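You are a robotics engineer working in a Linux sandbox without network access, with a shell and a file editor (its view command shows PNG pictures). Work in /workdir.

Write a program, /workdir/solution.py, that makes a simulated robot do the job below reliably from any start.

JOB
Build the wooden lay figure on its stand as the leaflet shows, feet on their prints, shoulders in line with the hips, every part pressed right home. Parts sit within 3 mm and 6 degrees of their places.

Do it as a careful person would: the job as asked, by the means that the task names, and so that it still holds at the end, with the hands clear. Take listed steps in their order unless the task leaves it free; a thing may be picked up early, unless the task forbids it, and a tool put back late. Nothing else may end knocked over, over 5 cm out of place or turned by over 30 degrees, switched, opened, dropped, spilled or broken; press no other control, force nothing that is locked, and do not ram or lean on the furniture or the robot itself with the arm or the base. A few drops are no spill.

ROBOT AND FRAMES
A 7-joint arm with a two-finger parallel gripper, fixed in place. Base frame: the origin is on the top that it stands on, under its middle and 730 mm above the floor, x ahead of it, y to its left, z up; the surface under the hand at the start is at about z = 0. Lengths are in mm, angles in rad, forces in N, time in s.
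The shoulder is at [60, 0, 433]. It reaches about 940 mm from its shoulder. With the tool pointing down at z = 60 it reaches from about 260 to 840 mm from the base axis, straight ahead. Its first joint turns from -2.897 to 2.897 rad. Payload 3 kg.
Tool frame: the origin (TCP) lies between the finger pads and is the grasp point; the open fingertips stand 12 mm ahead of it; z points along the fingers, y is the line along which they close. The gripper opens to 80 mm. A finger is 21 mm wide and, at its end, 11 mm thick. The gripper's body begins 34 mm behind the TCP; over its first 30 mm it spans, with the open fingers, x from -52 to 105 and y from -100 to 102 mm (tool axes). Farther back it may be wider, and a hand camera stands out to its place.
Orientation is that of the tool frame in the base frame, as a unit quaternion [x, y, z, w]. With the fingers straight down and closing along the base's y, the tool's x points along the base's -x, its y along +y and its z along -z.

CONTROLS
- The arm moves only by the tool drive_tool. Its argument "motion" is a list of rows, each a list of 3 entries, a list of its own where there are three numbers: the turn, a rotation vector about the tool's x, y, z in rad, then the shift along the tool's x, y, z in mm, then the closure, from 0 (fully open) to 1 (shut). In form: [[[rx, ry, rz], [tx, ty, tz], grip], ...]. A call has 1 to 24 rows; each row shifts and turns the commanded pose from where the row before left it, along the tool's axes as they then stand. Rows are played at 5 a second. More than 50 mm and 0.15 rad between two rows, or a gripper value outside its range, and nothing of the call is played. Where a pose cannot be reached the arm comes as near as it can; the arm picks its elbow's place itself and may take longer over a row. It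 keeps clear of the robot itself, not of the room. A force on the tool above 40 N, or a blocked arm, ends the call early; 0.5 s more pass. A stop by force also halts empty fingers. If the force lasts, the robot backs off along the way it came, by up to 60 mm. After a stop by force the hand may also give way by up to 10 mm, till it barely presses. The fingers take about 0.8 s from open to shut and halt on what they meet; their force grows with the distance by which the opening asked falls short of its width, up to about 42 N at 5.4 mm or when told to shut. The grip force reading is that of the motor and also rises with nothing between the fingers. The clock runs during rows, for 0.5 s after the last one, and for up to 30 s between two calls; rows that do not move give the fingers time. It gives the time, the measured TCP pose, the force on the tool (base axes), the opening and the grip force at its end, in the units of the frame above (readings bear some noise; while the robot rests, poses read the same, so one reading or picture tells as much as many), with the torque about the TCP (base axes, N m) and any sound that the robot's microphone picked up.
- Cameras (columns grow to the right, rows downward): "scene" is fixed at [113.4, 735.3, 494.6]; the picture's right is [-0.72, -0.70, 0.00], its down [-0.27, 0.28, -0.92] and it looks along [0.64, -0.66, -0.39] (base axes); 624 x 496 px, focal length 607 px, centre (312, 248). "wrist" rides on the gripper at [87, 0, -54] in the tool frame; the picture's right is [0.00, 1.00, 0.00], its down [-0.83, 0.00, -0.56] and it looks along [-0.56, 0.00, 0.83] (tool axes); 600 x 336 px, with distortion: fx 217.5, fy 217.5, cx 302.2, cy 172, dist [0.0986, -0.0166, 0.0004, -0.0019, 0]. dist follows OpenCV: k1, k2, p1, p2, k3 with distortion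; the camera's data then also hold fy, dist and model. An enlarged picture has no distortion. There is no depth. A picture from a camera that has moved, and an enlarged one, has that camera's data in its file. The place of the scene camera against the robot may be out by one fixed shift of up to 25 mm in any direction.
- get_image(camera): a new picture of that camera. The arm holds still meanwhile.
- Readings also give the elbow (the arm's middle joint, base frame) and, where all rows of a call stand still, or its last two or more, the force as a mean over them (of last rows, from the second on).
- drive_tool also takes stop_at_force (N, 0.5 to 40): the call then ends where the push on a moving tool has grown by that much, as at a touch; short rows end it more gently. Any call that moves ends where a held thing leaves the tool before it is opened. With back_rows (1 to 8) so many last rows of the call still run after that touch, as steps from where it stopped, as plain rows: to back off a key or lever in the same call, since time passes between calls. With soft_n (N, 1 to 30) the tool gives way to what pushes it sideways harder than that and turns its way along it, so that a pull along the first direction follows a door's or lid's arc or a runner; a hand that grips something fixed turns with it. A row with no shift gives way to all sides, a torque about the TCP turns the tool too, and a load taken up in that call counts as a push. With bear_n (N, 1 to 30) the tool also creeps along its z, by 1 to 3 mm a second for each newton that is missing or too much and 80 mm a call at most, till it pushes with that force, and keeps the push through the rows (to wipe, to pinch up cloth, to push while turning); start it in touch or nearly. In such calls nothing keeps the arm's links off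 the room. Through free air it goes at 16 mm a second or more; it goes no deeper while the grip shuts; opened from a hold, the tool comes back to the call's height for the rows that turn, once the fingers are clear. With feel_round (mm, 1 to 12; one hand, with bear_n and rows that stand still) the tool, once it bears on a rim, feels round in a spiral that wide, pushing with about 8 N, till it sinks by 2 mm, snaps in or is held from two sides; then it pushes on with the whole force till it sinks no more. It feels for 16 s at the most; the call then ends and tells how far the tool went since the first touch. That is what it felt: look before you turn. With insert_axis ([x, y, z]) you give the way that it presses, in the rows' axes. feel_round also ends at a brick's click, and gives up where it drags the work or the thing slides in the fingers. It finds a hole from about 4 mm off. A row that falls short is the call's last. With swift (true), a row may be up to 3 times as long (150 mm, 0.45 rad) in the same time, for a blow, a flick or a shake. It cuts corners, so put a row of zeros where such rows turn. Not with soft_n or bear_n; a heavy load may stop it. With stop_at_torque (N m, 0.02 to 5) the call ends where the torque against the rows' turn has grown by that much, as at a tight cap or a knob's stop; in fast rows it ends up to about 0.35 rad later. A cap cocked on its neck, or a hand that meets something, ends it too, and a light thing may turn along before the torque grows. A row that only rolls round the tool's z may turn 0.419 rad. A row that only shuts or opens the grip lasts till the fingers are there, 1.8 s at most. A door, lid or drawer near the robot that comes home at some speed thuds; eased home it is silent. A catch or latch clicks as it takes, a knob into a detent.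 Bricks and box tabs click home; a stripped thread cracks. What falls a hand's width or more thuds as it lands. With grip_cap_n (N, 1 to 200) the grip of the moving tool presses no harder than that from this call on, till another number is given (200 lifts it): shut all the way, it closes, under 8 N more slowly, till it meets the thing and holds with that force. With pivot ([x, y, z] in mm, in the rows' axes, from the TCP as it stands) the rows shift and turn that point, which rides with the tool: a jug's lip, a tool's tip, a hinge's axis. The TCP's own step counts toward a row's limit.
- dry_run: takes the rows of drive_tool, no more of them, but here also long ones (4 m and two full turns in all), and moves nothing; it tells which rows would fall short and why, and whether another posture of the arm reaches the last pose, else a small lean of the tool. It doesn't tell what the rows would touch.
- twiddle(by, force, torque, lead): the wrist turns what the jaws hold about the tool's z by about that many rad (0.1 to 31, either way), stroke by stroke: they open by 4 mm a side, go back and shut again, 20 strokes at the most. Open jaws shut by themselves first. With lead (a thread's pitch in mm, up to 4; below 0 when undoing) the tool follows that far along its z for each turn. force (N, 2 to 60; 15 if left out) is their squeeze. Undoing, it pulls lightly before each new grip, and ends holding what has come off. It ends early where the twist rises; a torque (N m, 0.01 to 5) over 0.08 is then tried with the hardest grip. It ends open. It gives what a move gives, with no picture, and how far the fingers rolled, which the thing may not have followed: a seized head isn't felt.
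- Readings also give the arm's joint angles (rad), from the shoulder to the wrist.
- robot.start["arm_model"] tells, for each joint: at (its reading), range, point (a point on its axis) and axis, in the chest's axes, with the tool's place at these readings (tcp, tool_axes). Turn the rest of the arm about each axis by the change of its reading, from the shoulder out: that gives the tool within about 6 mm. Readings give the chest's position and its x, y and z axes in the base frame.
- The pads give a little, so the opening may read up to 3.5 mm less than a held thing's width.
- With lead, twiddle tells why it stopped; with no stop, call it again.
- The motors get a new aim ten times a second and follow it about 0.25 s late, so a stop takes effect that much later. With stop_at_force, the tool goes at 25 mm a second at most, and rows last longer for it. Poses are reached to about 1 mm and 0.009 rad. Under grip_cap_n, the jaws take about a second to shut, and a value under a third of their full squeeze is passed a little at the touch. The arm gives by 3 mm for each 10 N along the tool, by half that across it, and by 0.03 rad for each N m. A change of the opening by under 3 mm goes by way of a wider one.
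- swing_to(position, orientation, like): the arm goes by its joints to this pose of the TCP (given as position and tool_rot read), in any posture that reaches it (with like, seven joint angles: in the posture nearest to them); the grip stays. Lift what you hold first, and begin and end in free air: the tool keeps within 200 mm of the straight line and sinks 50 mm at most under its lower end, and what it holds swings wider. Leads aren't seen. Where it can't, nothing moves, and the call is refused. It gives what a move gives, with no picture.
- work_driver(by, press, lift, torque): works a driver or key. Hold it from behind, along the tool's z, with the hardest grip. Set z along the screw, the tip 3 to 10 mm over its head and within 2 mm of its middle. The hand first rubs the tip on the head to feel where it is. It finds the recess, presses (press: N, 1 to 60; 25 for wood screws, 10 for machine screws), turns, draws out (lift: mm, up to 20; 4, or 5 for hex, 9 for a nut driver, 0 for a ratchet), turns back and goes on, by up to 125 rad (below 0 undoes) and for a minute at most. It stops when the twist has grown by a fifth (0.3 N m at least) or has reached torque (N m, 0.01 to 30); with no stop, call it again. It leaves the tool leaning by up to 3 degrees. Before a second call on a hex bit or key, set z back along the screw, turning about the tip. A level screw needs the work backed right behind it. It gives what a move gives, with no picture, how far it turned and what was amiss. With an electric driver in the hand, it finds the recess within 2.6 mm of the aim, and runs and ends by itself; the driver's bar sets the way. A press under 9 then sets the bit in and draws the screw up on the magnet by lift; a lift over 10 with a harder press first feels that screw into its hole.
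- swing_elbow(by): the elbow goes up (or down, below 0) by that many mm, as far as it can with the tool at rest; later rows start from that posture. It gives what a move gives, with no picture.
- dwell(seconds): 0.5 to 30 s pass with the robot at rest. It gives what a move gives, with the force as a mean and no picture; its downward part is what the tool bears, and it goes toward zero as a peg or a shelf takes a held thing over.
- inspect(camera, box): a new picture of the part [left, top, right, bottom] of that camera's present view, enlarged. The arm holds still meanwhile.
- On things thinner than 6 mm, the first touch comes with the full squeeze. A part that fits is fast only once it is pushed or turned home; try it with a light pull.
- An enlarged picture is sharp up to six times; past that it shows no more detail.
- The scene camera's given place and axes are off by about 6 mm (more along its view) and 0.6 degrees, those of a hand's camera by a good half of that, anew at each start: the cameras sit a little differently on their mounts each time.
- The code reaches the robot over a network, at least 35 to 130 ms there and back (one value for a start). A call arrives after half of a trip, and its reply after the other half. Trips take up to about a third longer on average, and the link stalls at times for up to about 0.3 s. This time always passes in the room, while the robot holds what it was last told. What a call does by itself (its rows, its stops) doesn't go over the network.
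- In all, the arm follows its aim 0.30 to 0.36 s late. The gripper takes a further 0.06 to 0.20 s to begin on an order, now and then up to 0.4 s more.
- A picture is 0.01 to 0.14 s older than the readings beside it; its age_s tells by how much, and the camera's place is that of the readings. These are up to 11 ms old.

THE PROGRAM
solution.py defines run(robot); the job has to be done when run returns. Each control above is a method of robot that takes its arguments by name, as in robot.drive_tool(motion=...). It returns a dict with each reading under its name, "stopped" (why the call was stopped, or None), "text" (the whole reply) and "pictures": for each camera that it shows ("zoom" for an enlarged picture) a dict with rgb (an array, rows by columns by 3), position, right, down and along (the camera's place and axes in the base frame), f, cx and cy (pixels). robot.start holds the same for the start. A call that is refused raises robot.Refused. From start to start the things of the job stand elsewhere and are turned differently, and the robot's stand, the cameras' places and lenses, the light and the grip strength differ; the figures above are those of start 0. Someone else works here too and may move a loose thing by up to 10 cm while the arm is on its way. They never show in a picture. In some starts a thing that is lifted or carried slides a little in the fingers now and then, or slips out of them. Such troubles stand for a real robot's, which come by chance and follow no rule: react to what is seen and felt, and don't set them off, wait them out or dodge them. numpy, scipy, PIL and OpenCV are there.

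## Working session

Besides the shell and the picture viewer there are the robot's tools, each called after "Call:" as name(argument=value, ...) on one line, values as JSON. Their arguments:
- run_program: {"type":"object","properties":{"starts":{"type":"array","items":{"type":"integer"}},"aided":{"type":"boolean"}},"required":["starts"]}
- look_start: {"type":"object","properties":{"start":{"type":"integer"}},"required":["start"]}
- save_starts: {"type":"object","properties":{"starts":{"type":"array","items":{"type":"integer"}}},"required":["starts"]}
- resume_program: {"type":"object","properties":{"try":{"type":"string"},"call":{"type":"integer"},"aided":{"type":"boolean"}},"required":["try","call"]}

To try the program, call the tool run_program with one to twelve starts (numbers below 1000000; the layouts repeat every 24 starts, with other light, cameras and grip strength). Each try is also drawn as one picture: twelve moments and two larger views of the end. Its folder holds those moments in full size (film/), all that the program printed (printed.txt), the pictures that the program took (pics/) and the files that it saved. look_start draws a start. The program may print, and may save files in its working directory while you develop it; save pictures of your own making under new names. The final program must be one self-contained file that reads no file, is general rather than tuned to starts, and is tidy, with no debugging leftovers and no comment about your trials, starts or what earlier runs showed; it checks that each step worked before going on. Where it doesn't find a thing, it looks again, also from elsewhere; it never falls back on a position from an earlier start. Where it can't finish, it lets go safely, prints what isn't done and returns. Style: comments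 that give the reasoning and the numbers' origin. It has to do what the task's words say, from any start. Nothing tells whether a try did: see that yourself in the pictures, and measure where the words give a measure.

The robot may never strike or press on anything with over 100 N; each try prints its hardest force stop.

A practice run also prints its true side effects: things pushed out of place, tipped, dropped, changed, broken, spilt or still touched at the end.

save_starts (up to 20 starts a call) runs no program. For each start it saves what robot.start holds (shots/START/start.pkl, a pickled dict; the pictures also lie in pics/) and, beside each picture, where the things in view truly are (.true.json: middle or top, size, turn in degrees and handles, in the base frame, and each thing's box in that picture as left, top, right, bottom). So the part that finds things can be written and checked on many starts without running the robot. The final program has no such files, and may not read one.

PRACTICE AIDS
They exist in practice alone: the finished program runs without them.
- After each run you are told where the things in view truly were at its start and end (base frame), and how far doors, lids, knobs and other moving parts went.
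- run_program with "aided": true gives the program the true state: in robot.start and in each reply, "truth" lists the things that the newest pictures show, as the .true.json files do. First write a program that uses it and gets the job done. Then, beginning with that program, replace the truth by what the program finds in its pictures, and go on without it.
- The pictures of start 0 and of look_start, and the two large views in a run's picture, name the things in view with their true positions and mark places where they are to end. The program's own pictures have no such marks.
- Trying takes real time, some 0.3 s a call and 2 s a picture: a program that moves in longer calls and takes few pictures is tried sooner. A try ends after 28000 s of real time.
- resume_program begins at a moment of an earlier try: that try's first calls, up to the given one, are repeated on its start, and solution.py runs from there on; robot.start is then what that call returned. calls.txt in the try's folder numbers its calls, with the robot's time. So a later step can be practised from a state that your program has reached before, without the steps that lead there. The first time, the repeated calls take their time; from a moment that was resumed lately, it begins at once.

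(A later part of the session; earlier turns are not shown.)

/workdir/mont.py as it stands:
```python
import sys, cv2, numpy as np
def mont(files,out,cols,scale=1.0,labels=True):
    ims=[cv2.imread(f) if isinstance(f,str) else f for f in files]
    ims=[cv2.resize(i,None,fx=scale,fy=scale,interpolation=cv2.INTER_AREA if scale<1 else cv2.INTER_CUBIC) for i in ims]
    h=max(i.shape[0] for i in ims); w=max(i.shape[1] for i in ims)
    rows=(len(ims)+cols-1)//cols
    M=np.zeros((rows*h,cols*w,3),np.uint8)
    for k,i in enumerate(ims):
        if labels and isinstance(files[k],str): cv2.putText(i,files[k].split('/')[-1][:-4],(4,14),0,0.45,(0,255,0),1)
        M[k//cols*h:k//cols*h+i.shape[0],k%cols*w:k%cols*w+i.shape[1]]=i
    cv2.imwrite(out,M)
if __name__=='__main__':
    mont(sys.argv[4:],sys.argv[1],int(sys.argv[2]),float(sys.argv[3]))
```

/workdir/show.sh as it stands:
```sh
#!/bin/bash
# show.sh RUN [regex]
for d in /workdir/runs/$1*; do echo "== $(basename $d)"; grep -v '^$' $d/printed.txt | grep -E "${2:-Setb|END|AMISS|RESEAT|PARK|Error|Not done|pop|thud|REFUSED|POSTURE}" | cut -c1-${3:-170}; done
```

Call:
run_program(starts=[23,113,104,100,98,99,106,109], aided=true)

```text
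start 23: the program ran to its end; ended at 848 s after 539 calls; force stops 0; side effects: none; picture: runs/041_start23/film.png
truly, at the start (base frame, mm): wooden pelvis middle [696.0, 146.0, 27.0], turned -114.0 degrees; wooden arm middle [302.0, 15.0, 73.0], turned -180.0 degrees; wooden arm middle [378.0, 15.0, 73.0], turned 0.0 degrees; wooden foot middle [762.0, 272.0, 23.0], turned 90.0 degrees; wooden shin middle [653.0, 223.0, 41.0], turned 62.0 degrees; wooden thigh middle [747.0, -9.0, 45.0], turned 161.0 degrees; wooden foot middle [812.0, 180.0, 23.0], turned -110.0 degrees; wooden shin middle [423.0, 249.0, 41.0], turned 90.0 degrees; wooden thigh middle [423.0, 107.0, 45.0], turned 73.0 degrees; waist ball middle [345.0, 303.0, 14.0], turned 61.0 degrees; wooden chest middle [172.0, 103.0, 27.0], turned -170.0 degrees; neck piece middle [403.0, 301.0, 13.0], turned -119.0 degrees; egg-shaped head middle [638.0, 183.0, 25.0], turned 11.0 degrees; figure stand middle [530.0, 100.0, 23.0], turned 180.0 degrees; lay figure work mat middle [530.0, 110.0, 59.0], turned -180.0 degrees
truly, at the end (base frame, mm): wooden pelvis middle [530.0, 100.0, 187.0], turned -179.0 degrees; wooden arm middle [492.0, 100.0, 213.0], turned 180.0 degrees; wooden arm middle [568.0, 100.0, 213.0], turned 0.0 degrees; wooden foot middle [515.0, 109.0, 43.0], turned -178.0 degrees; wooden shin middle [515.0, 100.0, 81.0], turned 161.0 degrees; wooden thigh middle [544.0, 100.0, 141.0], turned -29.0 degrees; wooden foot middle [544.0, 110.0, 43.0], turned -179.0 degrees; wooden shin middle [544.0, 100.0, 81.0], turned 179.0 degrees; wooden thigh middle [515.0, 100.0, 141.0], turned -148.0 degrees; waist ball middle [530.0, 100.0, 210.0], turned 21.0 degrees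; wooden chest middle [530.0, 100.0, 240.0], turned 180.0 degrees; neck piece middle [530.0, 100.0, 271.0], turned 170.0 degrees; egg-shaped head middle [530.0, 100.0, 291.0], turned -37.0 degrees

start 113: the program ran to its end; ended at 1412 s after 777 calls; force stops 0; side effects: none; picture: runs/041_start113/film.png
truly, at the start (base frame, mm): wooden pelvis middle [248.0, 161.0, 27.0], turned -156.0 degrees; wooden arm middle [401.0, 245.0, 15.0], turned -85.0 degrees; wooden arm middle [434.0, 172.0, 73.0], turned 45.0 degrees; wooden foot middle [611.0, 631.0, 23.0], turned -121.0 degrees; wooden shin middle [629.0, 285.0, 41.0], turned 19.0 degrees; wooden thigh middle [508.0, 218.0, 45.0], turned 122.0 degrees; wooden foot middle [349.0, 387.0, 23.0], turned -99.0 degrees; wooden shin middle [344.0, 293.0, 41.0], turned -132.0 degrees; wooden thigh middle [683.0, 522.0, 45.0], turned -163.0 degrees; waist ball middle [434.0, 49.0, 17.0], turned 42.0 degrees; wooden chest middle [579.0, 417.0, 35.0], turned 91.0 degrees; neck piece middle [448.0, 426.0, 21.0], turned 178.0 degrees; egg-shaped head middle [602.0, 479.0, 25.0], turned -139.0 degrees; figure stand middle [481.0, 339.0, 23.0], turned -135.0 degrees; lay figure work mat middle [474.0, 346.0, 59.0], turned -135.0 degrees
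truly, at the end (base frame, mm): wooden pelvis middle [481.0, 340.0, 187.0], turned -135.0 degrees; wooden arm middle [717.0, 410.0, 15.0], turned -65.0 degrees; wooden arm middle [454.0, 313.0, 213.0], turned -135.0 degrees; wooden foot middle [484.0, 357.0, 43.0], turned -135.0 degrees; wooden shin middle [470.0, 329.0, 81.0], turned 95.0 degrees; wooden thigh middle [470.0, 329.0, 141.0], turned -17.0 degrees; wooden foot middle [464.0, 336.0, 43.0], turned -135.0 degrees; wooden shin middle [491.0, 350.0, 81.0], turned 22.0 degrees; wooden thigh middle [491.0, 350.0, 141.0], turned 35.0 degrees; waist ball middle [481.0, 340.0, 210.0], turned -69.0 degrees; wooden chest middle [480.0, 340.0, 241.0], turned 45.0 degrees; neck piece middle [448.0, 426.0, 21.0], turned 178.0 degrees; egg-shaped head middle [602.0, 479.0, 25.0], turned -139.0 degrees; lay figure leaflet middle [694.0, 160.0, 133.0], turned -136.0 degrees

start 104: the program ran to its end; ended at 1529 s after 829 calls; force stops 1, the hardest at 40 N; side effects: none; picture: runs/041_start104/film.png
truly, at the start (base frame, mm): wooden pelvis middle [686.0, 344.0, 23.0], turned 172.0 degrees; wooden arm middle [240.0, 128.0, 15.0], turned -25.0 degrees; wooden arm middle [378.0, 65.0, 73.0], turned 0.0 degrees; wooden foot middle [743.0, 349.0, 15.0], turned -178.0 degrees; wooden shin middle [686.0, 46.0, 41.0], turned 97.0 degrees; wooden thigh middle [749.0, 265.0, 45.0], turned -66.0 degrees; wooden foot middle [501.0, 351.0, 15.0], turned -28.0 degrees; wooden shin middle [368.0, 231.0, 41.0], turned 132.0 degrees; wooden thigh middle [830.0, 16.0, 45.0], turned -173.0 degrees; waist ball middle [567.0, 327.0, 22.0], turned -71.0 degrees; wooden chest middle [536.0, 255.0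, 35.0], turned -58.0 degrees; neck piece middle [197.0, 104.0, 7.0], turned -96.0 degrees; egg-shaped head middle [426.0, 120.0, 25.0], turned -19.0 degrees; lay figure leaflet middle [539.0, -163.0, 133.0], turned -176.0 degrees; figure stand middle [530.0, 150.0, 23.0], turned -180.0 degrees; lay figure work mat middle [530.0, 160.0, 59.0], turned -180.0 degrees
truly, at the end (base frame, mm): wooden pelvis middle [530.0, 150.0, 187.0], turned 180.0 degrees; wooden arm middle [492.0, 151.0, 213.0], turned 179.0 degrees; wooden arm middle [569.0, 150.0, 213.0], turned -1.0 degrees; wooden foot middle [545.0, 159.0, 43.0], turned -180.0 degrees; wooden shin middle [545.0, 150.0, 81.0], turned -57.0 degrees; wooden thigh middle [545.0, 150.0, 141.0], turned -92.0 degrees; wooden foot middle [516.0, 159.0, 43.0], turned -180.0 degrees; wooden shin middle [516.0, 150.0, 81.0], turned -34.0 degrees; wooden thigh middle [516.0, 150.0, 141.0], turned 6.0 degrees; waist ball middle [530.0, 150.0, 210.0], turned -65.0 degrees; wooden chest middle [530.0, 150.0, 241.0], turned 179.0 degrees; neck piece middle [530.0, 150.0, 271.0], turned 5.0 degrees; egg-shaped head middle [426.0, 120.0, 25.0], turned -18.0 degrees

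start 100: the program ran to its end; ended at 1566 s after 895 calls; force stops 0; side effects: none; picture: runs/041_start100/film.png
truly, at the start (base frame, mm): wooden pelvis middle [407.0, 493.0, 27.0], turned 43.0 degrees; wooden arm middle [275.0, 275.0, 33.0], turned -121.0 degrees; wooden arm middle [292.0, 243.0, 73.0], turned 45.0 degrees; wooden foot middle [432.0, 741.0, 23.0], turned -62.0 degrees; wooden shin middle [481.0, 413.0, 41.0], turned 83.0 degrees; wooden thigh middle [234.0, 548.0, 45.0], turned -11.0 degrees; wooden foot middle [325.0, 609.0, 23.0], turned 0.0 degrees; wooden shin middle [538.0, 476.0, 41.0], turned -47.0 degrees; wooden thigh middle [518.0, 523.0, 45.0], turned 57.0 degrees; waist ball middle [35.0, 349.0, 22.0], turned 103.0 degrees; wooden chest middle [158.0, 361.0, 35.0], turned 146.0 degrees; neck piece middle [357.0, 220.0, 21.0], turned 70.0 degrees; egg-shaped head middle [421.0, 333.0, 25.0], turned 68.0 degrees; figure stand middle [339.0, 410.0, 23.0], turned -135.0 degrees; lay figure work mat middle [332.0, 417.0, 59.0], turned -135.0 degrees; lay figure leaflet middle [617.0, 257.0, 133.0], turned -141.0 degrees
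truly, at the end (base frame, mm): wooden pelvis middle [339.0, 410.0, 187.0], turned 46.0 degrees; wooden arm middle [312.0, 383.0, 213.0], turned -135.0 degrees; wooden arm middle [366.0, 437.0, 213.0], turned 45.0 degrees; wooden foot middle [343.0, 427.0, 43.0], turned -135.0 degrees; wooden shin middle [329.0, 399.0, 81.0], turned -32.0 degrees; wooden thigh middle [350.0, 420.0, 141.0], turned 70.0 degrees; wooden foot middle [322.0, 406.0, 43.0], turned -134.0 degrees; wooden shin middle [350.0, 420.0, 81.0], turned 102.0 degrees; wooden thigh middle [329.0, 399.0, 141.0], turned -61.0 degrees; waist ball middle [339.0, 410.0, 210.0], turned 126.0 degrees; wooden chest middle [339.0, 410.0, 240.0], turned -135.0 degrees; neck piece middle [339.0, 410.0, 271.0], turned 156.0 degrees; egg-shaped head middle [339.0, 410.0, 291.0], turned 164.0 degrees

start 98: the program ran to its end; ended at 1156 s after 680 calls; force stops 0; side effects: none; picture: runs/041_start98/film.png
truly, at the start (base frame, mm): wooden pelvis middle [251.0, 113.0, 24.0], turned 109.0 degrees; wooden arm middle [309.0, 189.0, 73.0], turned -135.0 degrees; wooden arm middle [423.0, 205.0, 14.0], turned 114.0 degrees; wooden foot middle [550.0, 674.0, 23.0], turned 138.0 degrees; wooden shin middle [371.0, 563.0, 41.0], turned -142.0 degrees; wooden thigh middle [653.0, 565.0, 45.0], turned -164.0 degrees; wooden foot middle [178.0, 424.0, 23.0], turned -82.0 degrees; wooden shin middle [407.0, 549.0, 41.0], turned -66.0 degrees; wooden thigh middle [502.0, 590.0, 45.0], turned -68.0 degrees; waist ball middle [242.0, 444.0, 22.0], turned 147.0 degrees; wooden chest middle [169.0, 303.0, 35.0], turned -7.0 degrees; neck piece middle [233.0, 335.0, 21.0], turned -35.0 degrees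; egg-shaped head middle [272.0, 501.0, 25.0], turned 178.0 degrees; lay figure leaflet middle [593.0, 177.0, 133.0], turned -140.0 degrees
truly, at the end (base frame, mm): wooden pelvis middle [411.0, 410.0, 187.0], turned 45.0 degrees; wooden arm middle [438.0, 437.0, 213.0], turned 45.0 degrees; wooden arm middle [384.0, 382.0, 213.0], turned -135.0 degrees; wooden foot middle [393.0, 406.0, 43.0], turned -134.0 degrees; wooden shin middle [400.0, 399.0, 81.0], turned -58.0 degrees; wooden thigh middle [421.0, 420.0, 141.0], turned 22.0 degrees; wooden foot middle [414.0, 427.0, 43.0], turned -135.0 degrees; wooden shin middle [421.0, 420.0, 81.0], turned 27.0 degrees; wooden thigh middle [400.0, 399.0, 141.0], turned 106.0 degrees; waist ball middle [411.0, 410.0, 210.0], turned -144.0 degrees; wooden chest middle [411.0, 410.0, 240.0], turned 45.0 degrees; neck piece middle [411.0, 410.0, 271.0], turned -158.0 degrees; egg-shaped head middle [411.0, 410.0, 290.0], turned 74.0 degrees

start 99: the program ran to its end; ended at 1181 s after 664 calls; force stops 0; side effects: none; picture: runs/041_start99/film.png
truly, at the start (base frame, mm): wooden pelvis middle [300.0, -174.0, 24.0], turned -95.0 degrees; wooden arm middle [276.0, -114.0, 12.0], turned -68.0 degrees; wooden arm middle [428.0, -85.0, 73.0], turned 0.0 degrees; wooden foot middle [781.0, 146.0, 23.0], turned -65.0 degrees; wooden shin middle [862.0, -112.0, 41.0], turned -171.0 degrees; wooden thigh middle [701.0, 164.0, 45.0], turned -5.0 degrees; wooden foot middle [441.0, 47.0, 23.0], turned -12.0 degrees; wooden shin middle [842.0, 85.0, 41.0], turned 70.0 degrees; wooden thigh middle [819.0, -123.0, 45.0], turned -8.0 degrees; waist ball middle [564.0, 193.0, 17.0], turned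 -177.0 degrees; wooden chest middle [560.0, 108.0, 35.0], turned 94.0 degrees; neck piece middle [294.0, -86.0, 21.0], turned -59.0 degrees; egg-shaped head middle [632.0, 132.0, 25.0], turned 68.0 degrees; lay figure leaflet middle [612.0, -295.0, 133.0], turned -176.0 degrees; figure stand middle [580.0, 0.0, 23.0], turned 180.0 degrees
truly, at the end (base frame, mm): wooden pelvis middle [580.0, 0.0, 187.0], turned 0.0 degrees; wooden arm middle [618.0, 0.0, 213.0], turned 0.0 degrees; wooden arm middle [542.0, 0.0, 213.0], turned 180.0 degrees; wooden foot middle [565.0, 10.0, 43.0], turned -180.0 degrees; wooden shin middle [594.0, 0.0, 81.0], turned 10.0 degrees; wooden thigh middle [565.0, 0.0, 141.0], turned 41.0 degrees; wooden foot middle [594.0, 10.0, 43.0], turned -179.0 degrees; wooden shin middle [565.0, 0.0, 81.0], turned 63.0 degrees; wooden thigh middle [594.0, 0.0, 141.0], turned 170.0 degrees; waist ball middle [580.0, 0.0, 210.0], turned -102.0 degrees; wooden chest middle [580.0, 0.0, 240.0], turned 180.0 degrees; neck piece middle [580.0, 0.0, 271.0], turned -80.0 degrees; egg-shaped head middle [580.0, 0.0, 291.0], turned 20.0 degrees

start 106: the program ran to its end; ended at 1053 s after 592 calls; force stops 0; side effects: none; picture: runs/041_start106/film.png
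truly, at the start (base frame, mm): wooden pelvis middle [535.0, 201.0, 27.0], turned -140.0 degrees; wooden arm middle [352.0, 15.0, 73.0], turned -180.0 degrees; wooden arm middle [494.0, -24.0, 14.0], turned -180.0 degrees; wooden foot middle [664.0, 228.0, 23.0], turned -64.0 degrees; wooden shin middle [872.0, 84.0, 41.0], turned 147.0 degrees; wooden thigh middle [834.0, -30.0, 45.0], turned 97.0 degrees; wooden foot middle [383.0, 249.0, 23.0], turned 130.0 degrees; wooden shin middle [762.0, 307.0, 33.0], turned 117.0 degrees; wooden thigh middle [861.0, 229.0, 45.0], turned -137.0 degrees; waist ball middle [237.0, 191.0, 14.0], turned 174.0 degrees; wooden chest middle [464.0, 229.0, 35.0], turned -90.0 degrees; neck piece middle [285.0, 222.0, 21.0], turned -58.0 degrees; egg-shaped head middle [858.0, 183.0, 25.0], turned -165.0 degrees; lay figure leaflet middle [571.0, -194.0, 133.0], turned -177.0 degrees; figure stand middle [580.0, 100.0, 23.0], turned -180.0 degrees; lay figure work mat middle [580.0, 110.0, 59.0], turned -180.0 degrees
truly, at the end (base frame, mm): wooden pelvis middle [580.0, 100.0, 187.0], turned 180.0 degrees; wooden arm middle [618.0, 101.0, 213.0], turned 0.0 degrees; wooden arm middle [542.0, 101.0, 213.0], turned 179.0 degrees; wooden foot middle [594.0, 110.0, 43.0], turned -180.0 degrees; wooden shin middle [565.0, 100.0, 81.0], turned -14.0 degrees; wooden thigh middle [594.0, 100.0, 141.0], turned -70.0 degrees; wooden foot middle [565.0, 110.0, 43.0], turned -180.0 degrees; wooden shin middle [594.0, 100.0, 81.0], turned -71.0 degrees; wooden thigh middle [565.0, 100.0, 141.0], turned 44.0 degrees; waist ball middle [580.0, 100.0, 210.0], turned 146.0 degrees; wooden chest middle [580.0, 100.0, 240.0], turned 0.0 degrees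; neck piece middle [580.0, 100.0, 271.0], turned 50.0 degrees; egg-shaped head middle [580.0, 100.0, 291.0], turned 69.0 degrees; figure stand middle [580.0, 100.0, 23.0], turned 180.0 degrees

start 109: the simulator could not run this start; take another
```

```bash
cd /workdir; ./show.sh 041 "Setb|END|AMISS|RESEAT|PARK|Error|Not done|pop|thud|REFUSED|POSTURE|TOES|toes|figure is" 150
```

```text
== 041_start100
Setback: a arm is no longer where it was.
#445 t773   PARK
#506 t894   PARK
#564 t997   PARK
#621 t1112   PARK
#672 t1209   PARK
#730 t1309   PARK
The figure is built.
#895 t1566 END built 13 setbacks 1 open 0 cpu 214
== 041_start104
#124 t265   PARK
Setback: the pelvis can't be gripped.
Setback: the pelvis can't be gripped.
Setback: the waist isn't as it was seen.
#543 t1024   PARK
#681 t1274   PARK
Setback: there is no clear way for the arm.
Setback: there is no clear way for the arm.
Setback: there is no clear way for the arm.
#829 t1529   POSTURE [ 0.23 -0.8   0.06  1.3   0.1   1.31  0.66] [ 0.86  0.31 -0.7   0.33  0.32 -0.46  0.48]
Not done: head not on the figure.
#829 t1529 END built 12 setbacks 6 open 0 cpu 392
== 041_start106
#382 t663   PARK
The figure is built.
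#592 t1053 END built 13 setbacks 0 open 0 cpu 147
== 041_start113
#334 t553   PARK
#382 t649   PARK
#421 t716   judge base 0.77 foot 0.56/186 [-1.3 -0.9 -0.5] 1.9 | foot 0.56/166 [ 0.7 -0.   0.1] 6.3 | shin 0.70/299 [-0.2 -0.1  0.3] 0.3 | shin 0.72/2
#425 t727   POSTURE [ 1.99  0.59 -1.01  2.69 -0.15 -0.17 -0.55] [ 0.    0.01 -0.07 -0.02 -0.33  0.    0.28]
#428 t731   POSTURE [ 1.9   0.45 -0.82  2.67 -0.39 -0.16  0.25] [-0.02 -0.01  0.1   0.02  0.38 -0.   -0.32]
#500 t869   POSTURE [ 1.46  0.5  -0.56  2.77  0.2  -0.15  1.19] [-0.02 -0.    0.08 -0.02  0.27  0.   -0.22]
#512 t888   PARK
#514 t894   POSTURE [ 1.66  0.28 -0.64  2.88  0.56 -0.15 -0.06] [ 0.09  0.01 -0.2   0.03 -0.45 -0.    0.35]
#515 t896     . drive_tool stopped in row 11: the held thing left the tool; t F [0.1, -0.7, 0.2] w 0.0 ['heard: thud']
Setback: a carry was stopped (stopped in row 11: the held thing left the tool; the commanded pose is now the measured one).
Setback: the arm can't be made out in the fingers.
#629 t1097     . drive_tool stopped in row 5: the held thing left the tool; th F [-1.0, 0.6, 0.7] w 0.0 ['heard: thud']
Setback: a carry was stopped (stopped in row 5: the held thing left the tool; the commanded pose is now the measured one).
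Setback: the arm can't be gripped.
Setback: the arm can't be gripped.
Setback: the arm can't be gripped.
Not done: arm, neck, head not on the figure.
#777 t1412 END built 10 setbacks 6 open 0 cpu 360
== 041_start23
The figure is built.
#539 t848 END built 13 setbacks 0 open 0 cpu 106
== 041_start98
#403 t684   PARK
#456 t775   judge base 0.72 foot 0.62/187 [ 0.1 -0.2  0.2] 1.4 | foot 0.67/158 [-1.2 -1.6 -1.3] 1.0 | shin 0.76/288 [0.4 0.2 0.4] 0.5 | shin 0.79/317 
Setback: the neck isn't as it was seen.
The figure is built.
#680 t1156 END built 13 setbacks 1 open 0 cpu 149
== 041_start99
Setback: the pelvis isn't as it was seen.
#341 t606   PARK
#459 t833   PARK
The figure is built.
#664 t1180 END built 13 setbacks 1 open 0 cpu 163
```

```bash
cd /workdir && ./show.sh 041_start104 "Setb|FETCH|survey|PARK|HOME|stopped|cpu|TROUBLE|POSTURE|refit" 190 | tail -62
```

```text
#209 t403   refit 0.83 [-1.2 -0.5 -0.2]
#241 t451   HOME shin 4 open 0
#241 t451 ahead cpu 17 None
#241 t451 FETCH thigh [749. 265.  45.] cost 0.1 w23 c0,2 t0>0 skew 0 to [544. 150. 104.]
#247 t478   refit 0.71 [ 0.3 -1.   0.1]
#274 t511     . drive_tool stopped in row 7: the force on the tool changed by F [0.3, -0.7, 0.6] w 21.4 []
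#286 t526   HOME thigh 5 open 0
#286 t526 FETCH thigh [829.  16.  46.] cost 0.2 w23 c0,2 t12>12 skew 0 to [516. 150. 103.]
#292 t534   refit 0.69 [ 0.4 -0.6 -0.8]
#316 t572     . drive_tool stopped in row 6: the force on the tool changed by F [0.0, 0.9, 0.0] w 21.8 []
#327 t586   HOME thigh 6 open 0
#327 t586 TROUBLE
Setback: the pelvis can't be gripped.
#359 t656 survey 18s 7 of 7 strays 4 pelvis_[686 344] chest[536 255] head[426 120] neck_[198 104] arm[378  65] arm_[240 128] waist[567 327]
#359 t656 TROUBLE
Setback: the pelvis can't be gripped.
#389 t729 survey 11s 7 of 7 strays 2 pelvis_[687 344] chest[537 255] head[426 120] neck_[197 104] waist[568 327] arm[378  65] arm_[240 128]
#389 t729 FETCH pelvis [687. 344.  24.] cost 2.7 w52 c0,8 t2>23 skew 0 to [530. 150. 168.]
#395 t750   refit 0.66 [-0.3  0.6 -1.3]
#422 t786   HOME pelvis 7 open 0
#422 t786 FETCH waist [568. 327.  22.] cost 1.6 w26 c3,7 t10>12 skew 0 to [531. 150. 196.]
#430 t805 TROUBLE
Setback: the waist isn't as it was seen.
#466 t871 survey 25s 6 of 6 strays 6 chest[536 255] head[426 120] waist[627 274] arm[379  66] arm_[240 128] neck_[197 104]
#466 t871 FETCH waist [627. 274.  22.] cost 1.5 w26 c0,8 t10>12 skew 0 to [531. 150. 196.]
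#472 t900   refit 0.80 [-0.   0.5 -1. ]
#489 t925     . drive_tool stopped in row 16: the force on the tool changed b F [-0.2, -0.6, 0.4] w 25.0 ['heard: snap']
#495 t932   HOME waist 8 open 0
#495 t932 FETCH chest [536. 255.  36.] cost 0.4 w34 c0,2 t24>23 skew 0 to [530. 150. 213.]
#502 t944   refit 0.75 [ 0.5 -0.5 -0.3]
#528 t985   HOME chest 9 open 0
#528 t985 FETCH arm [240. 128.  15.] cost 5.7 w15 c3,10 t16>15 skew 14 to [383. 214.  17.]
#536 t1013   refit 0.66 [-0.4  0.   0.3]
#543 t1024   PARK
#591 t1110 survey 10s 4 of 4 strays 0 head[426 120] neck_[198 104] arm[379  65] arm_[400 261]
#591 t1110 FETCH arm [400. 261.  16.] cost 4.6 w13 c0,7 t3>90 skew 0 to [512. 150. 257.]
#598 t1135   refit 0.70 [-0.9 -0.  -0.7]
#627 t1177   HOME arm 10 open 0
#627 t1177 FETCH arm [379.  65.  73.] cost 1.3 w18 c-3,5 t13>12 skew 0 to [549. 149. 257.]
#635 t1196   refit 0.66 [ 0.3  0.1 -0.2]
#665 t1242   HOME arm 11 open 0
#665 t1242 FETCH neck [198. 104.   7.] cost 5.4 w13 c3,8 t20>29 skew 0 to [424. 284.  15.]
#674 t1262   refit 0.40 [0.4 0.2 0.1]
#681 t1274   PARK
#688 t1290     . drive_tool stopped in row 6: the force on the tool changed by F [0.4, 0.5, 0.9] w 13.5 []
#722 t1343 survey 10s 2 of 2 strays 0 head[427 120] neck_[415 273]
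#722 t1343 FETCH neck [415. 273.  15.] cost 3.6 w13 c-6,7 t0>89 skew 0 to [530. 150. 257.]
#728 t1362   refit 0.82 [-0.9 -0.5 -0.2]
#754 t1400   HOME neck 12 open 0
#754 t1400 FETCH head [427. 120.  26.] cost 1.2 w25 c0,2 t9>12 skew 0 to [530. 149. 273.]
#755 t1403 TROUBLE
Setback: there is no clear way for the arm.
#790 t1453 survey 8s 1 of 1 strays 0 head[426 121]
#790 t1453 FETCH head [426. 121.  26.] cost 0.9 w25 c3,2 t8>12 skew 0 to [531. 150. 273.]
#790 t1453 TROUBLE
Setback: there is no clear way for the arm.
#826 t1512 survey 9s 1 of 1 strays 0 head[426 120]
#826 t1512 FETCH head [426. 120.  26.] cost 1.0 w25 c-3,2 t10>12 skew 0 to [530. 150. 273.]
#826 t1512 TROUBLE
Setback: there is no clear way for the arm.
#829 t1529   POSTURE [ 0.23 -0.8   0.06  1.3   0.1   1.31  0.66] [ 0.86  0.31 -0.7   0.33  0.32 -0.46  0.48]
#829 t1529 END built 12 setbacks 6 open 0 cpu 392
```

```bash
cd /workdir && ./show.sh 041_start113 "Setb|FETCH|survey|PARK|HOME|stopped|cpu|measure|lifted" 190 | sed -n '/HOME chest/,$p'; ./show.sh 041_start100 "Setb|FETCH|survey|PARK|HOME|stopped|cpu|lifted" 190 | sed -n '/HOME chest/,$p'
```

```text
#494 t850   HOME chest 9 open 0
#494 t850 FETCH arm [401. 245.  15.] cost 3.9 w13 c0,10 t17>14 skew 0 to [333. 302.  16.]
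#510 t888   lifted w 11.1
#512 t888   measure 0.67 slide [-0.2  0.5  0.6] [ 0.2 -0.4  0.4] w 11.1 
#512 t888   PARK
#515 t896     . drive_tool stopped in row 11: the held thing left the tool; t F [0.1, -0.7, 0.2] w 0.0 ['heard: thud']
Setback: a carry was stopped (stopped in row 11: the held thing left the tool; the commanded pose is now the measured one).
#555 t951 survey 9s 4 of 4 strays 0 head[601 479] neck[447 426] arm[434 172] arm_[299 294]
#555 t951 FETCH arm [299. 294.  15.] cost 4.8 w13 c0,8 t17>72 skew 0 to [468. 327. 257.]
#566 t991   lifted w 6.7
Setback: the arm can't be made out in the fingers.
#629 t1097     . drive_tool stopped in row 5: the held thing left the tool; th F [-1.0, 0.6, 0.7] w 0.0 ['heard: thud']
Setback: a carry was stopped (stopped in row 5: the held thing left the tool; the commanded pose is now the measured one).
#660 t1139 survey 8s 4 of 4 strays 0 head[601 478] neck[447 426] arm[434 173] arm_[717 411]
#660 t1139 FETCH arm [434. 173.  72.] cost 0.8 w18 c3,2 t1>0 skew 0 to [468. 327. 257.]
#670 t1173   lifted w 16.5
#672 t1173   measure 0.73 slide [-0.2  0.6 -0.5] [ 0.5 -0.8 -2.8] w 16.5 
#678 t1184   measure 0.71 slide [-0.1  0.6 -0.7] [ 0.6 -0.5 -2.4] w 16.5 
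#681 t1186   measure 0.67 slide [-0.3  0.7 -0.8] [ 0.8 -0.1 -2.5] w 16.5 fig 0.71/96 stand [-0.4  0.4  0.7] y-0.5
#689 t1197   measure 0.73 slide [ 0.8  0.3 -1.2] [ 0.5  0.5 -2.4] w 16.5 
#693 t1202   HOME arm 10 open 0
Setback: the arm can't be gripped.
#737 t1298 survey 12s 3 of 3 strays 0 head[602 479] neck[448 427] arm_[716 410]
Setback: the arm can't be gripped.
#775 t1380 survey 9s 3 of 3 strays 0 head[602 479] neck[448 427] arm_[717 411]
Setback: the arm can't be gripped.
#777 t1412 END built 10 setbacks 6 open 0 cpu 360
#393 t678   HOME chest 9 open 0
#393 t678 FETCH arm [292. 243.  73.] cost 1.1 w18 c3,2 t14>12 skew 0 to [352. 422. 257.]
#405 t708   lifted w 16.1
#429 t738   HOME arm 10 open 0
#429 t738 FETCH arm [246. 299.  16.] cost 5.8 w15 c0,7 t2>0 skew 28 to [214. 438.  17.]
#443 t773   lifted w 14.1
#445 t773   PARK
#492 t857 survey 12s 3 of 3 strays 0 head[420 333] neck[357 220] arm_[169 418]
#492 t857 FETCH arm [169. 418.  16.] cost 5.1 w14 c6,7 t4>89 skew 0 to [327. 397. 257.]
#504 t894   lifted w 13.0
#506 t894   PARK
#551 t963 survey 9s 3 of 3 strays 0 head[421 333] neck[357 220] arm_[170 418]
#551 t963 FETCH arm [170. 418.  15.] cost 5.2 w14 c6,8 t4>89 skew 0 to [326. 397. 257.]
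#562 t997   lifted w 13.1
#564 t997   PARK
#568 t1006     . drive_tool stopped in row 6: the force on the tool changed by F [0.1, -0.6, 0.2] w 13.1 []
#610 t1079 survey 11s 3 of 3 strays 0 head[421 333] neck[357 220] arm_[169 417]
#610 t1079 FETCH arm [169. 417.  16.] cost 5.0 w14 c6,7 t3>89 skew 0 to [326. 397. 257.]
#619 t1112   lifted w 12.9
#621 t1112   PARK
#626 t1125     . drive_tool stopped in row 6: the force on the tool changed by F [0.5, -0.6, 1.0] w 12.9 []
#661 t1180 survey 8s 3 of 3 strays 0 head[420 333] neck[356 220] arm_[168 418]
#661 t1180 FETCH arm [168. 418.  16.] cost 4.8 w14 c6,7 t3>89 skew 0 to [326. 397. 257.]
#670 t1209   lifted w 13.1
#672 t1209   PARK
#716 t1276 survey 10s 3 of 3 strays 0 head[421 333] neck[357 220] arm_[170 418]
#716 t1276 FETCH arm [170. 418.  16.] cost 4.8 w14 c6,7 t2>89 skew 0 to [326. 397. 258.]
#728 t1309   lifted w 13.1
#730 t1309   PARK
#769 t1365 survey 10s 3 of 3 strays 0 head[420 333] neck[357 220] arm_[169 418]
#769 t1365 FETCH arm [169. 418.  16.] cost 5.0 w14 c6,7 t3>89 skew 0 to [326. 397. 258.]
#780 t1396   lifted w 12.4
#803 t1426   HOME arm 11 open 0
#803 t1426 FETCH neck [357. 220.  22.] cost 1.0 w13 c0,5 t4>0 skew 0 to [339. 409. 257.]
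#819 t1461   lifted w 13.0
#843 t1491   HOME neck 12 open 0
#843 t1491 FETCH head [420. 333.  26.] cost 0.3 w25 c0,2 t24>23 skew 0 to [339. 409. 273.]
#856 t1516   lifted w 23.3
#870 t1535     . drive_tool stopped in row 10: the force on the tool changed b F [-0.6, -0.6, 0.4] w 23.3 []
#880 t1548   HOME head 13 open 0
#895 t1566 END built 13 setbacks 1 open 0 cpu 214
```

```bash
cd /workdir && cat t/ev.py; cat py; ls t; sed -n 1,60p t/sim2.py; grep -n "force on the tool\|40 N\|blocked" runs/041_start104/calls.txt | tail -8 | cut -c1-220; tail -5 runs/041_start104/calls.txt | cut -c1-250
```

```text
from dev import *
class C: pass
def events(r): return getlog(r)['ev']
def world_of(r,st,D=None):
    D=D or getlog(r); c=C(); c.start=D['start']; w=World(Robot(c)); R=w.robot
    R.tool,R.q,R.opening,R.mount,R.scene_eye=st['tool'],st['q'],st['opening'],st['mount'],st['scene_eye']
    w.bench,w.leaflet,w.table,w.strays,w.shunned=st['bench'],st['leaflet'],st['table'],st['strays'],st['shunned']
    w.stand=st.get('stand',st['bench'])
    w.built=[(k,next(h for kk,hs in STEPS for h in hs if kk==k and np.allclose(h,p))) for k,p in st['built']]
    w.loose=[]
    for k,p,s in st['loose']: w.loose.append(Part(k,p)); w.loose[-1].sure=s
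    if st['held']: w.held=Part(*st['held'],IN_HAND,np.array([0,0,2.5]))
    return w
def at(r,call,tag=None):
    D=getlog(r); e=next(e for e in D['ev'] if e[0]!='truth' and e[1]>=call and (tag is None or e[0]==tag)); return world_of(r,e[2],D),undump(e[3])
if __name__=='__main__':
    r=sys.argv[1]; ims=[]
    for c in sys.argv[2:]:
        w,V=at(r,int(c)); B=[w.figure(FIXED)]+([w.held] if w.held else [])+w.loose
        ims+=[overlay(v,B,k=720/v.size[0]) for v in V[-3:]]
    mont(ims,'v/a.jpg',2,1)
#!/bin/bash
cd /workdir; PYTHONPATH=$PYTHONPATH:/workdir exec python3 "$@"
__init__.py
a.py
b.py
blob.py
c.py
cache.py
d.py
e.py
e1.py
e2.py
e3.py
e4.py
e40.py
e41.py
e42.py
e43.py
e44.py
e45.py
e46.py
e5.py
e6.py
e7.py
edit.py
ev.py
f.py
g.py
h.py
i.py
j.py
k.py
k1.py
k2.py
k3.py
k4.py
k5.py
k6.py
k7.py
k8.py
k9.py
l.py
lint.py
ls.py
m.py
m2.py
n.py
o.py
p.py
parts1.pkl
parts14.pkl
parts15.pkl
parts17.pkl
parts2.pkl
parts23.pkl
parts4.pkl
parts7.pkl
parts8.pkl
parts9.pkl
plate.pkl
q.py
q1.py
q2.py
sc.py
sc2.py
sim.py
sim2.py
sw.pkl
swq.pkl
tr.py
truth.py
x50.py
x51.py
x52.py
x53.py
x54.py
x55.py
x56.py
x57.py
x58.py
from t.sim import *
def play(w,verbose=True):
    b=Builder.__new__(Builder); b.world=w; b.robot=w.robot; b.looked_ahead=False; b.parked=Counter(); o=[]
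    for n in range(22):
        kind,homes=w.due()
        if not kind: break
        if not any(p.kind==kind for p in w.loose): o.append(kind+' missing'); w.built.append((kind,homes[0])); continue
        t=time.time()
        try: m=b.clear_ahead() or b.choose()
        except Trouble as e:
            p=next(p for p in w.loose if p.kind==kind); o.append('**FAIL %s@%s (%.0fs)'%(kind,np.round(p.middle()[:2]).astype(int),time.time()-t)); w.loose.remove(p); w.built.append((kind,homes[0])); continue
        h=min(homes,key=lambda h:norm((w.stand@h-m.leave.place)[:3,3])); home=m.part.kind==kind and norm((w.stand@h-m.leave.place)[:3,3])<1
        if m.cost>3 or not home: o.append('%s%s@%s %s (%.0fs)'%('' if home else 'PARK ',m.part.kind,np.round(m.part.middle()[:2]).astype(int),desc(m),time.time()-t))
        w.loose.remove(m.part)
        if home: w.built.append((kind,h))
        else:
            pl=m.leave.place; b.parked[m.part.kind]+=1
            if m.part.kind=='arm' and abs(pl[2,1])<.9:
                c=apply(pl,SHAPES['arm'].centre); ax=unit((pl[:3,:3]@(ELBOW-SHOULDER))*[1,1,0]); R=swing(pl[:3,1],np.sign(pl[2,1])*EZ)@pose(pl[:3,:3])
                pl=shift(c[0],c[1],16)@R@shift(*-SHAPES['arm'].centre); o[-1]+=' tumble'
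            if m.part.kind=='foot' and .8<pl[2,2]<.99: pl=shift(*pl[:2,3],8)@turn(heading(pl)*EZ); o[-1]+=' topple'
            w.loose.append(Part(m.part.kind,pl))
    return o
def real(L):
    from t.ev import at
    for f in sorted(glob.glob('runs/03[0-9]_start*/log.pkl')+glob.glob('runs/028_start*/log.pkl')):
        r=f.split('/')[1]
        if int(r.split('start')[1])%24==L and not r.startswith('031'): return at(r,1,'scene')[0]
    return offline(L)
if __name__=='__main__':
  for L in map(int,sys.argv[1:]):
    t0=time.time(); o=play(real(L)); print(L,'%.0fs'%(time.time()-t0),' | '.join(o),flush=True)
825 1512.8 s inspect
826 1513.0 s inspect
827 1524.8 s swing_to
828 1527.8 s swing_to
829 1529.4 s swing_to
```

View /workdir/runs/041_start104/film.png

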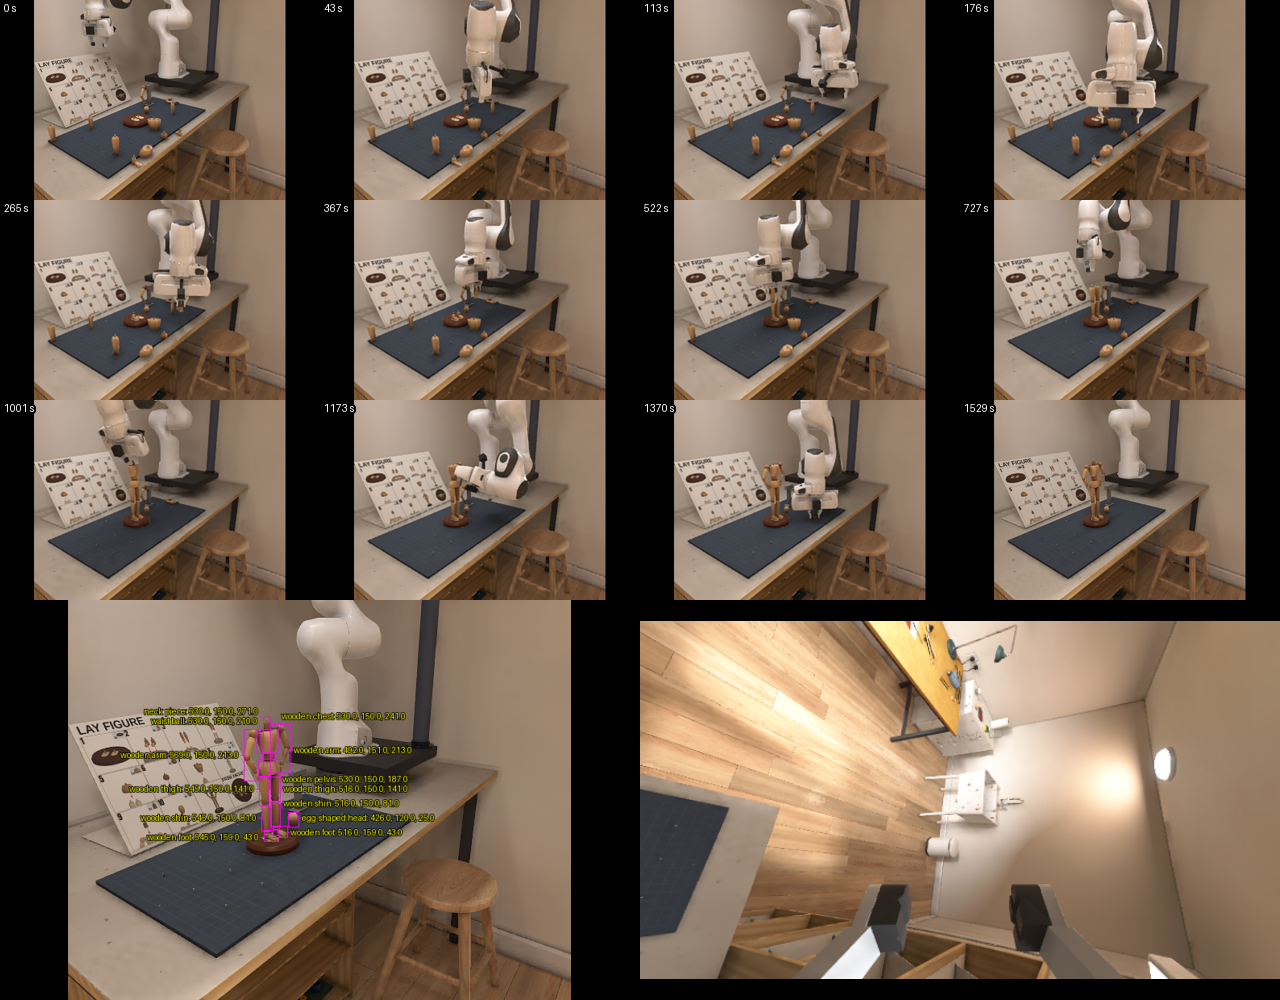

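```bash
cd /workdir && grep -v '^$' runs/041_start104/printed.txt | grep -E "^\S+ \S+     \. " | cut -c1-170 | head -40; ls runs/041_start104; sed -n 1,50p dev.py | cut -c1-200; cat t/sim.py | head -30 | cut -c1-220
```

```text
#106 t230     . drive_tool stopped in row 16: the force on the tool changed b F [1.5, 0.0, -1.1] w 3.6 ['heard: snap']
#128 t277     . drive_tool stopped in row 6: the force on the tool changed by F [0.4, 0.5, 0.0] w 3.5 []
#159 t328     . drive_tool stopped in row 14: the force on the tool changed b F [-1.2, 0.4, 0.5] w 13.5 ['heard: snap']
#197 t387     . drive_tool stopped in row 14: the force on the tool changed b F [-0.3, 0.4, -0.1] w 16.7 ['heard: snap']
#233 t441     . drive_tool  F [-0.8, -0.6, 0.4] w 16.7 ['heard: snap']
#274 t511     . drive_tool stopped in row 7: the force on the tool changed by F [0.3, -0.7, 0.6] w 21.4 []
#279 t518     . drive_tool  F [-0.4, -0.1, 1.4] w 21.4 ['heard: snap']
#316 t572     . drive_tool stopped in row 6: the force on the tool changed by F [0.0, 0.9, 0.0] w 21.8 []
#321 t579     . drive_tool  F [-0.2, 1.5, 0.9] w 21.8 ['heard: snap']
#489 t925     . drive_tool stopped in row 16: the force on the tool changed b F [-0.2, -0.6, 0.4] w 25.0 ['heard: snap']
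#520 t976     . drive_tool  F [0.5, -0.2, 0.4] w 31.4 ['heard: snap']
#688 t1290     . drive_tool stopped in row 6: the force on the tool changed by F [0.4, 0.5, 0.9] w 13.5 []
#747 t1393     . drive_tool  F [-0.6, -0.6, 2.6] w 12.5 ['heard: snap']
#829 t1529     . swing_to the force on the tool passed its limit at 40 N (th F [-0.5, 1.6, -2.1] w 41.5 []
calls.txt
film
film.png
log.pkl
pics
printed.txt
solution.py
import pickle,glob,sys,time
def load(*mods):
    for m in mods: exec(compile(open(glob.glob(f'/workdir/src/{m}*.py')[0]).read(),m,'exec'),globals())
load(*[f[len('/workdir/src/'):][:2] for f in sorted(glob.glob('/workdir/src/*.py'))])
np.set_printoptions(suppress=True,precision=2,linewidth=170)
from mont import mont
def campose(p):
    U,_,V=np.linalg.svd(np.c_[p['right'],p['down'],p['along']]); return pose(U@V,p['position'])
MOUNT0=pose(Rotation.from_euler('ZYX',[90,0,-34.2],degrees=True).as_matrix(),[87,0,-54])
def logviews(run,mount=MOUNT0,sfix=np.eye(4)):
    out=[]
    for l in pickle.load(open(glob.glob(f'/workdir/runs/{run}*/log.pkl')[0],'rb')):
        C=campose(l['pic']); tool=l['pose'].copy()
        if l['cam']=='wrist': tool[:3,:3]=C[:3,:3]@MOUNT0[:3,:3].T; C=tool@mount
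        else: C=C@sfix
        v=View(l['cam'],l['pic'],C,tool,l['w']); v.tag=l['tag']; out.append(v)
    return out
def overlay(view,bodies,others=(),k=2,most=400):
    im=cv2.resize(view.rgb[:,:,::-1].copy(),None,fx=k,fy=k,interpolation=cv2.INTER_CUBIC)
    for b in bodies:
        own,px,n,w,st=outline_in(view,b,hand_blockers(view)+[(o.shape,o.place_in(view)) for o in [*bodies,*others] if o is not b],most)
        for p,ww in zip(px,w): cv2.circle(im,tuple(int(x) for x in ((p+.5)*k-.5)*8),6,(0,255,0) if ww==1 else (255,255,0),-1,cv2.LINE_AA,3)
    return im
def fmt(m): return str(np.round(m[:3,3],2))+str(np.round(Rotation.from_matrix(m[:3,:3]).as_euler('ZYX',degrees=True),2))
def shapefit(make,x0,groups,rounds=(1.5,1,.7,.5),sig=1.0):
    """groups: list of (body, views). Alternates pose fits and a shape step."""
    x=np.array(x0,float); sig=np.broadcast_to(sig,x.shape)
    for s in rounds:
        sh=Shape(make(x)); A=[];r=[];W=[]
        alt=[Shape(make(x+.1*e*np.minimum(sig,1)),gap=.25) for e in np.eye(len(x))]; base=Shape(make(x),gap=.25)
        for g,(b,vs) in enumerate(groups):
            b.shape=sh; fit([b],vs,[s,s*.7])
            for v in vs:
                own,px,n,w,st=outline_in(v,b,hand_blockers(v),300)
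                if len(own)<5: continue
                mm=norm(apply(b.place_in(v),b.shape.centre)-v.eye[:3,3])/v.f
                off,stg=v.edges_across(px,n,int(s/mm)+2,st); off=off*mm
                sc=stg*np.exp(-.5*(off/(.6*s))**2); j=sc.argmax(1); o=off[np.arange(len(j)),j]; ww=w*sc.max(1)
                def dist(shape,P):
                    e=apply(inv(P),v.eye[:3,3]); sight=e-shape.points
                    l,rr=(shape.left*sight).sum(1)>0,(shape.right*sight).sum(1)>0
                    k=np.flatnonzero((l!=rr)|(shape.sharp&l&rr))
                    q=v.project(apply(P,shape.points[k])); t=unit(v.project(apply(P,shape.points[k]+.1*shape.tangents[k]))-q)
                    i=cKDTree(np.c_[q*mm,.15*shape.points[k]]).query(np.c_[px*mm,.15*own])[1]
                    nn=t[i,::-1]*[1,-1]; nn*=np.sign((nn*n).sum(1))[:,None]
                    return ((q[i]-px)*nn).sum(1)*mm
                P=b.place_in(v); d0=dist(base,P)
                J=np.zeros((len(own),len(x)+6*len(groups)))
                for i,a in enumerate(alt): J[:,i]=np.clip((dist(a,P)-d0)/(.1*min(sig[i],1)),-60*(sig[i]<.2)-2,60*(sig[i]<.2)+2)
                for i in range(6):
from dev import *
import os
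class C: pass
def offline(L):
    c=C(); c.start=pickle.load(open(f'shots/{L}/start.pkl','rb')); c.start.setdefault('stopped',None); c.start.setdefault('text','')
    w=World(Robot(c)); T=truth_of(L); nm=lambda t:t['name'].split()[-1].replace('ball','waist').replace('piece','neck')
    st=([t for t in T if nm(t)=='stand']+[dict(t,centre=apply(shift(*t['centre'])@turn(np.radians(t['yaw']-180)*EZ),[0,-10,0])) for t in T if nm(t)=='mat'])[0]; w.bench=shift(*st['centre'][:2],28)@turn(np.radians(st['yaw
    w.stand=w.bench
    lf=([t for t in T if nm(t)=='leaflet']+[dict(centre=apply(w.bench,[0,-301,0]),yaw=st['yaw'])])[0]; w.leaflet=shift(*lf['centre'][:2],0)@turn(np.radians(lf['yaw']-180)*EZ)@shift(0,96.5,0)
    w.table=np.array([[-710,-480],[440,220.]])
    if os.path.exists(f't/parts{L}.pkl'): w.loose=[Part(k,p) for k,p in pickle.load(open(f't/parts{L}.pkl','rb'))]
    else:
        w.loose=[]
        for t in T:
            k=nm(t)
            if k not in SHAPES: continue
            if k=='arm':
                if t['tilt']<10: w.loose.append(Part(k,min((w.bench@s for s in RACK_SLOTS),key=lambda p:norm(p[:3,3]-t['centre']))))
                else: w.loose.append(Part(k,shift(*t['centre'])@turn(np.radians(t['yaw'])*EZ)@turn(np.pi/2*EX)@shift(*-SHAPES[k].centre)))
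            else: w.loose.append(Part(k,shift(*t['centre'])@turn(np.radians(t['yaw']-180)*EZ)@shift(*-SHAPES[k].centre)))
    return w
def desc(m):
    if not np.isfinite(m.cost): return 'NONE'
    tl=lambda s:np.degrees(np.arccos(-s.tool[2,2]))
    return '%.1f w%.0f c%d,%d t%d>%d'%(m.cost,m.width,m.contact[0],m.contact[2],tl(m.take),tl(m.leave))
def advance(w,kind):
    for k,homes in STEPS:
        if k==kind: break
        w.built+=[(k,h) for h in homes]; w.loose=[p for p in w.loose if p.kind!=k]
def topview(w,extra=(),k=.62):
```

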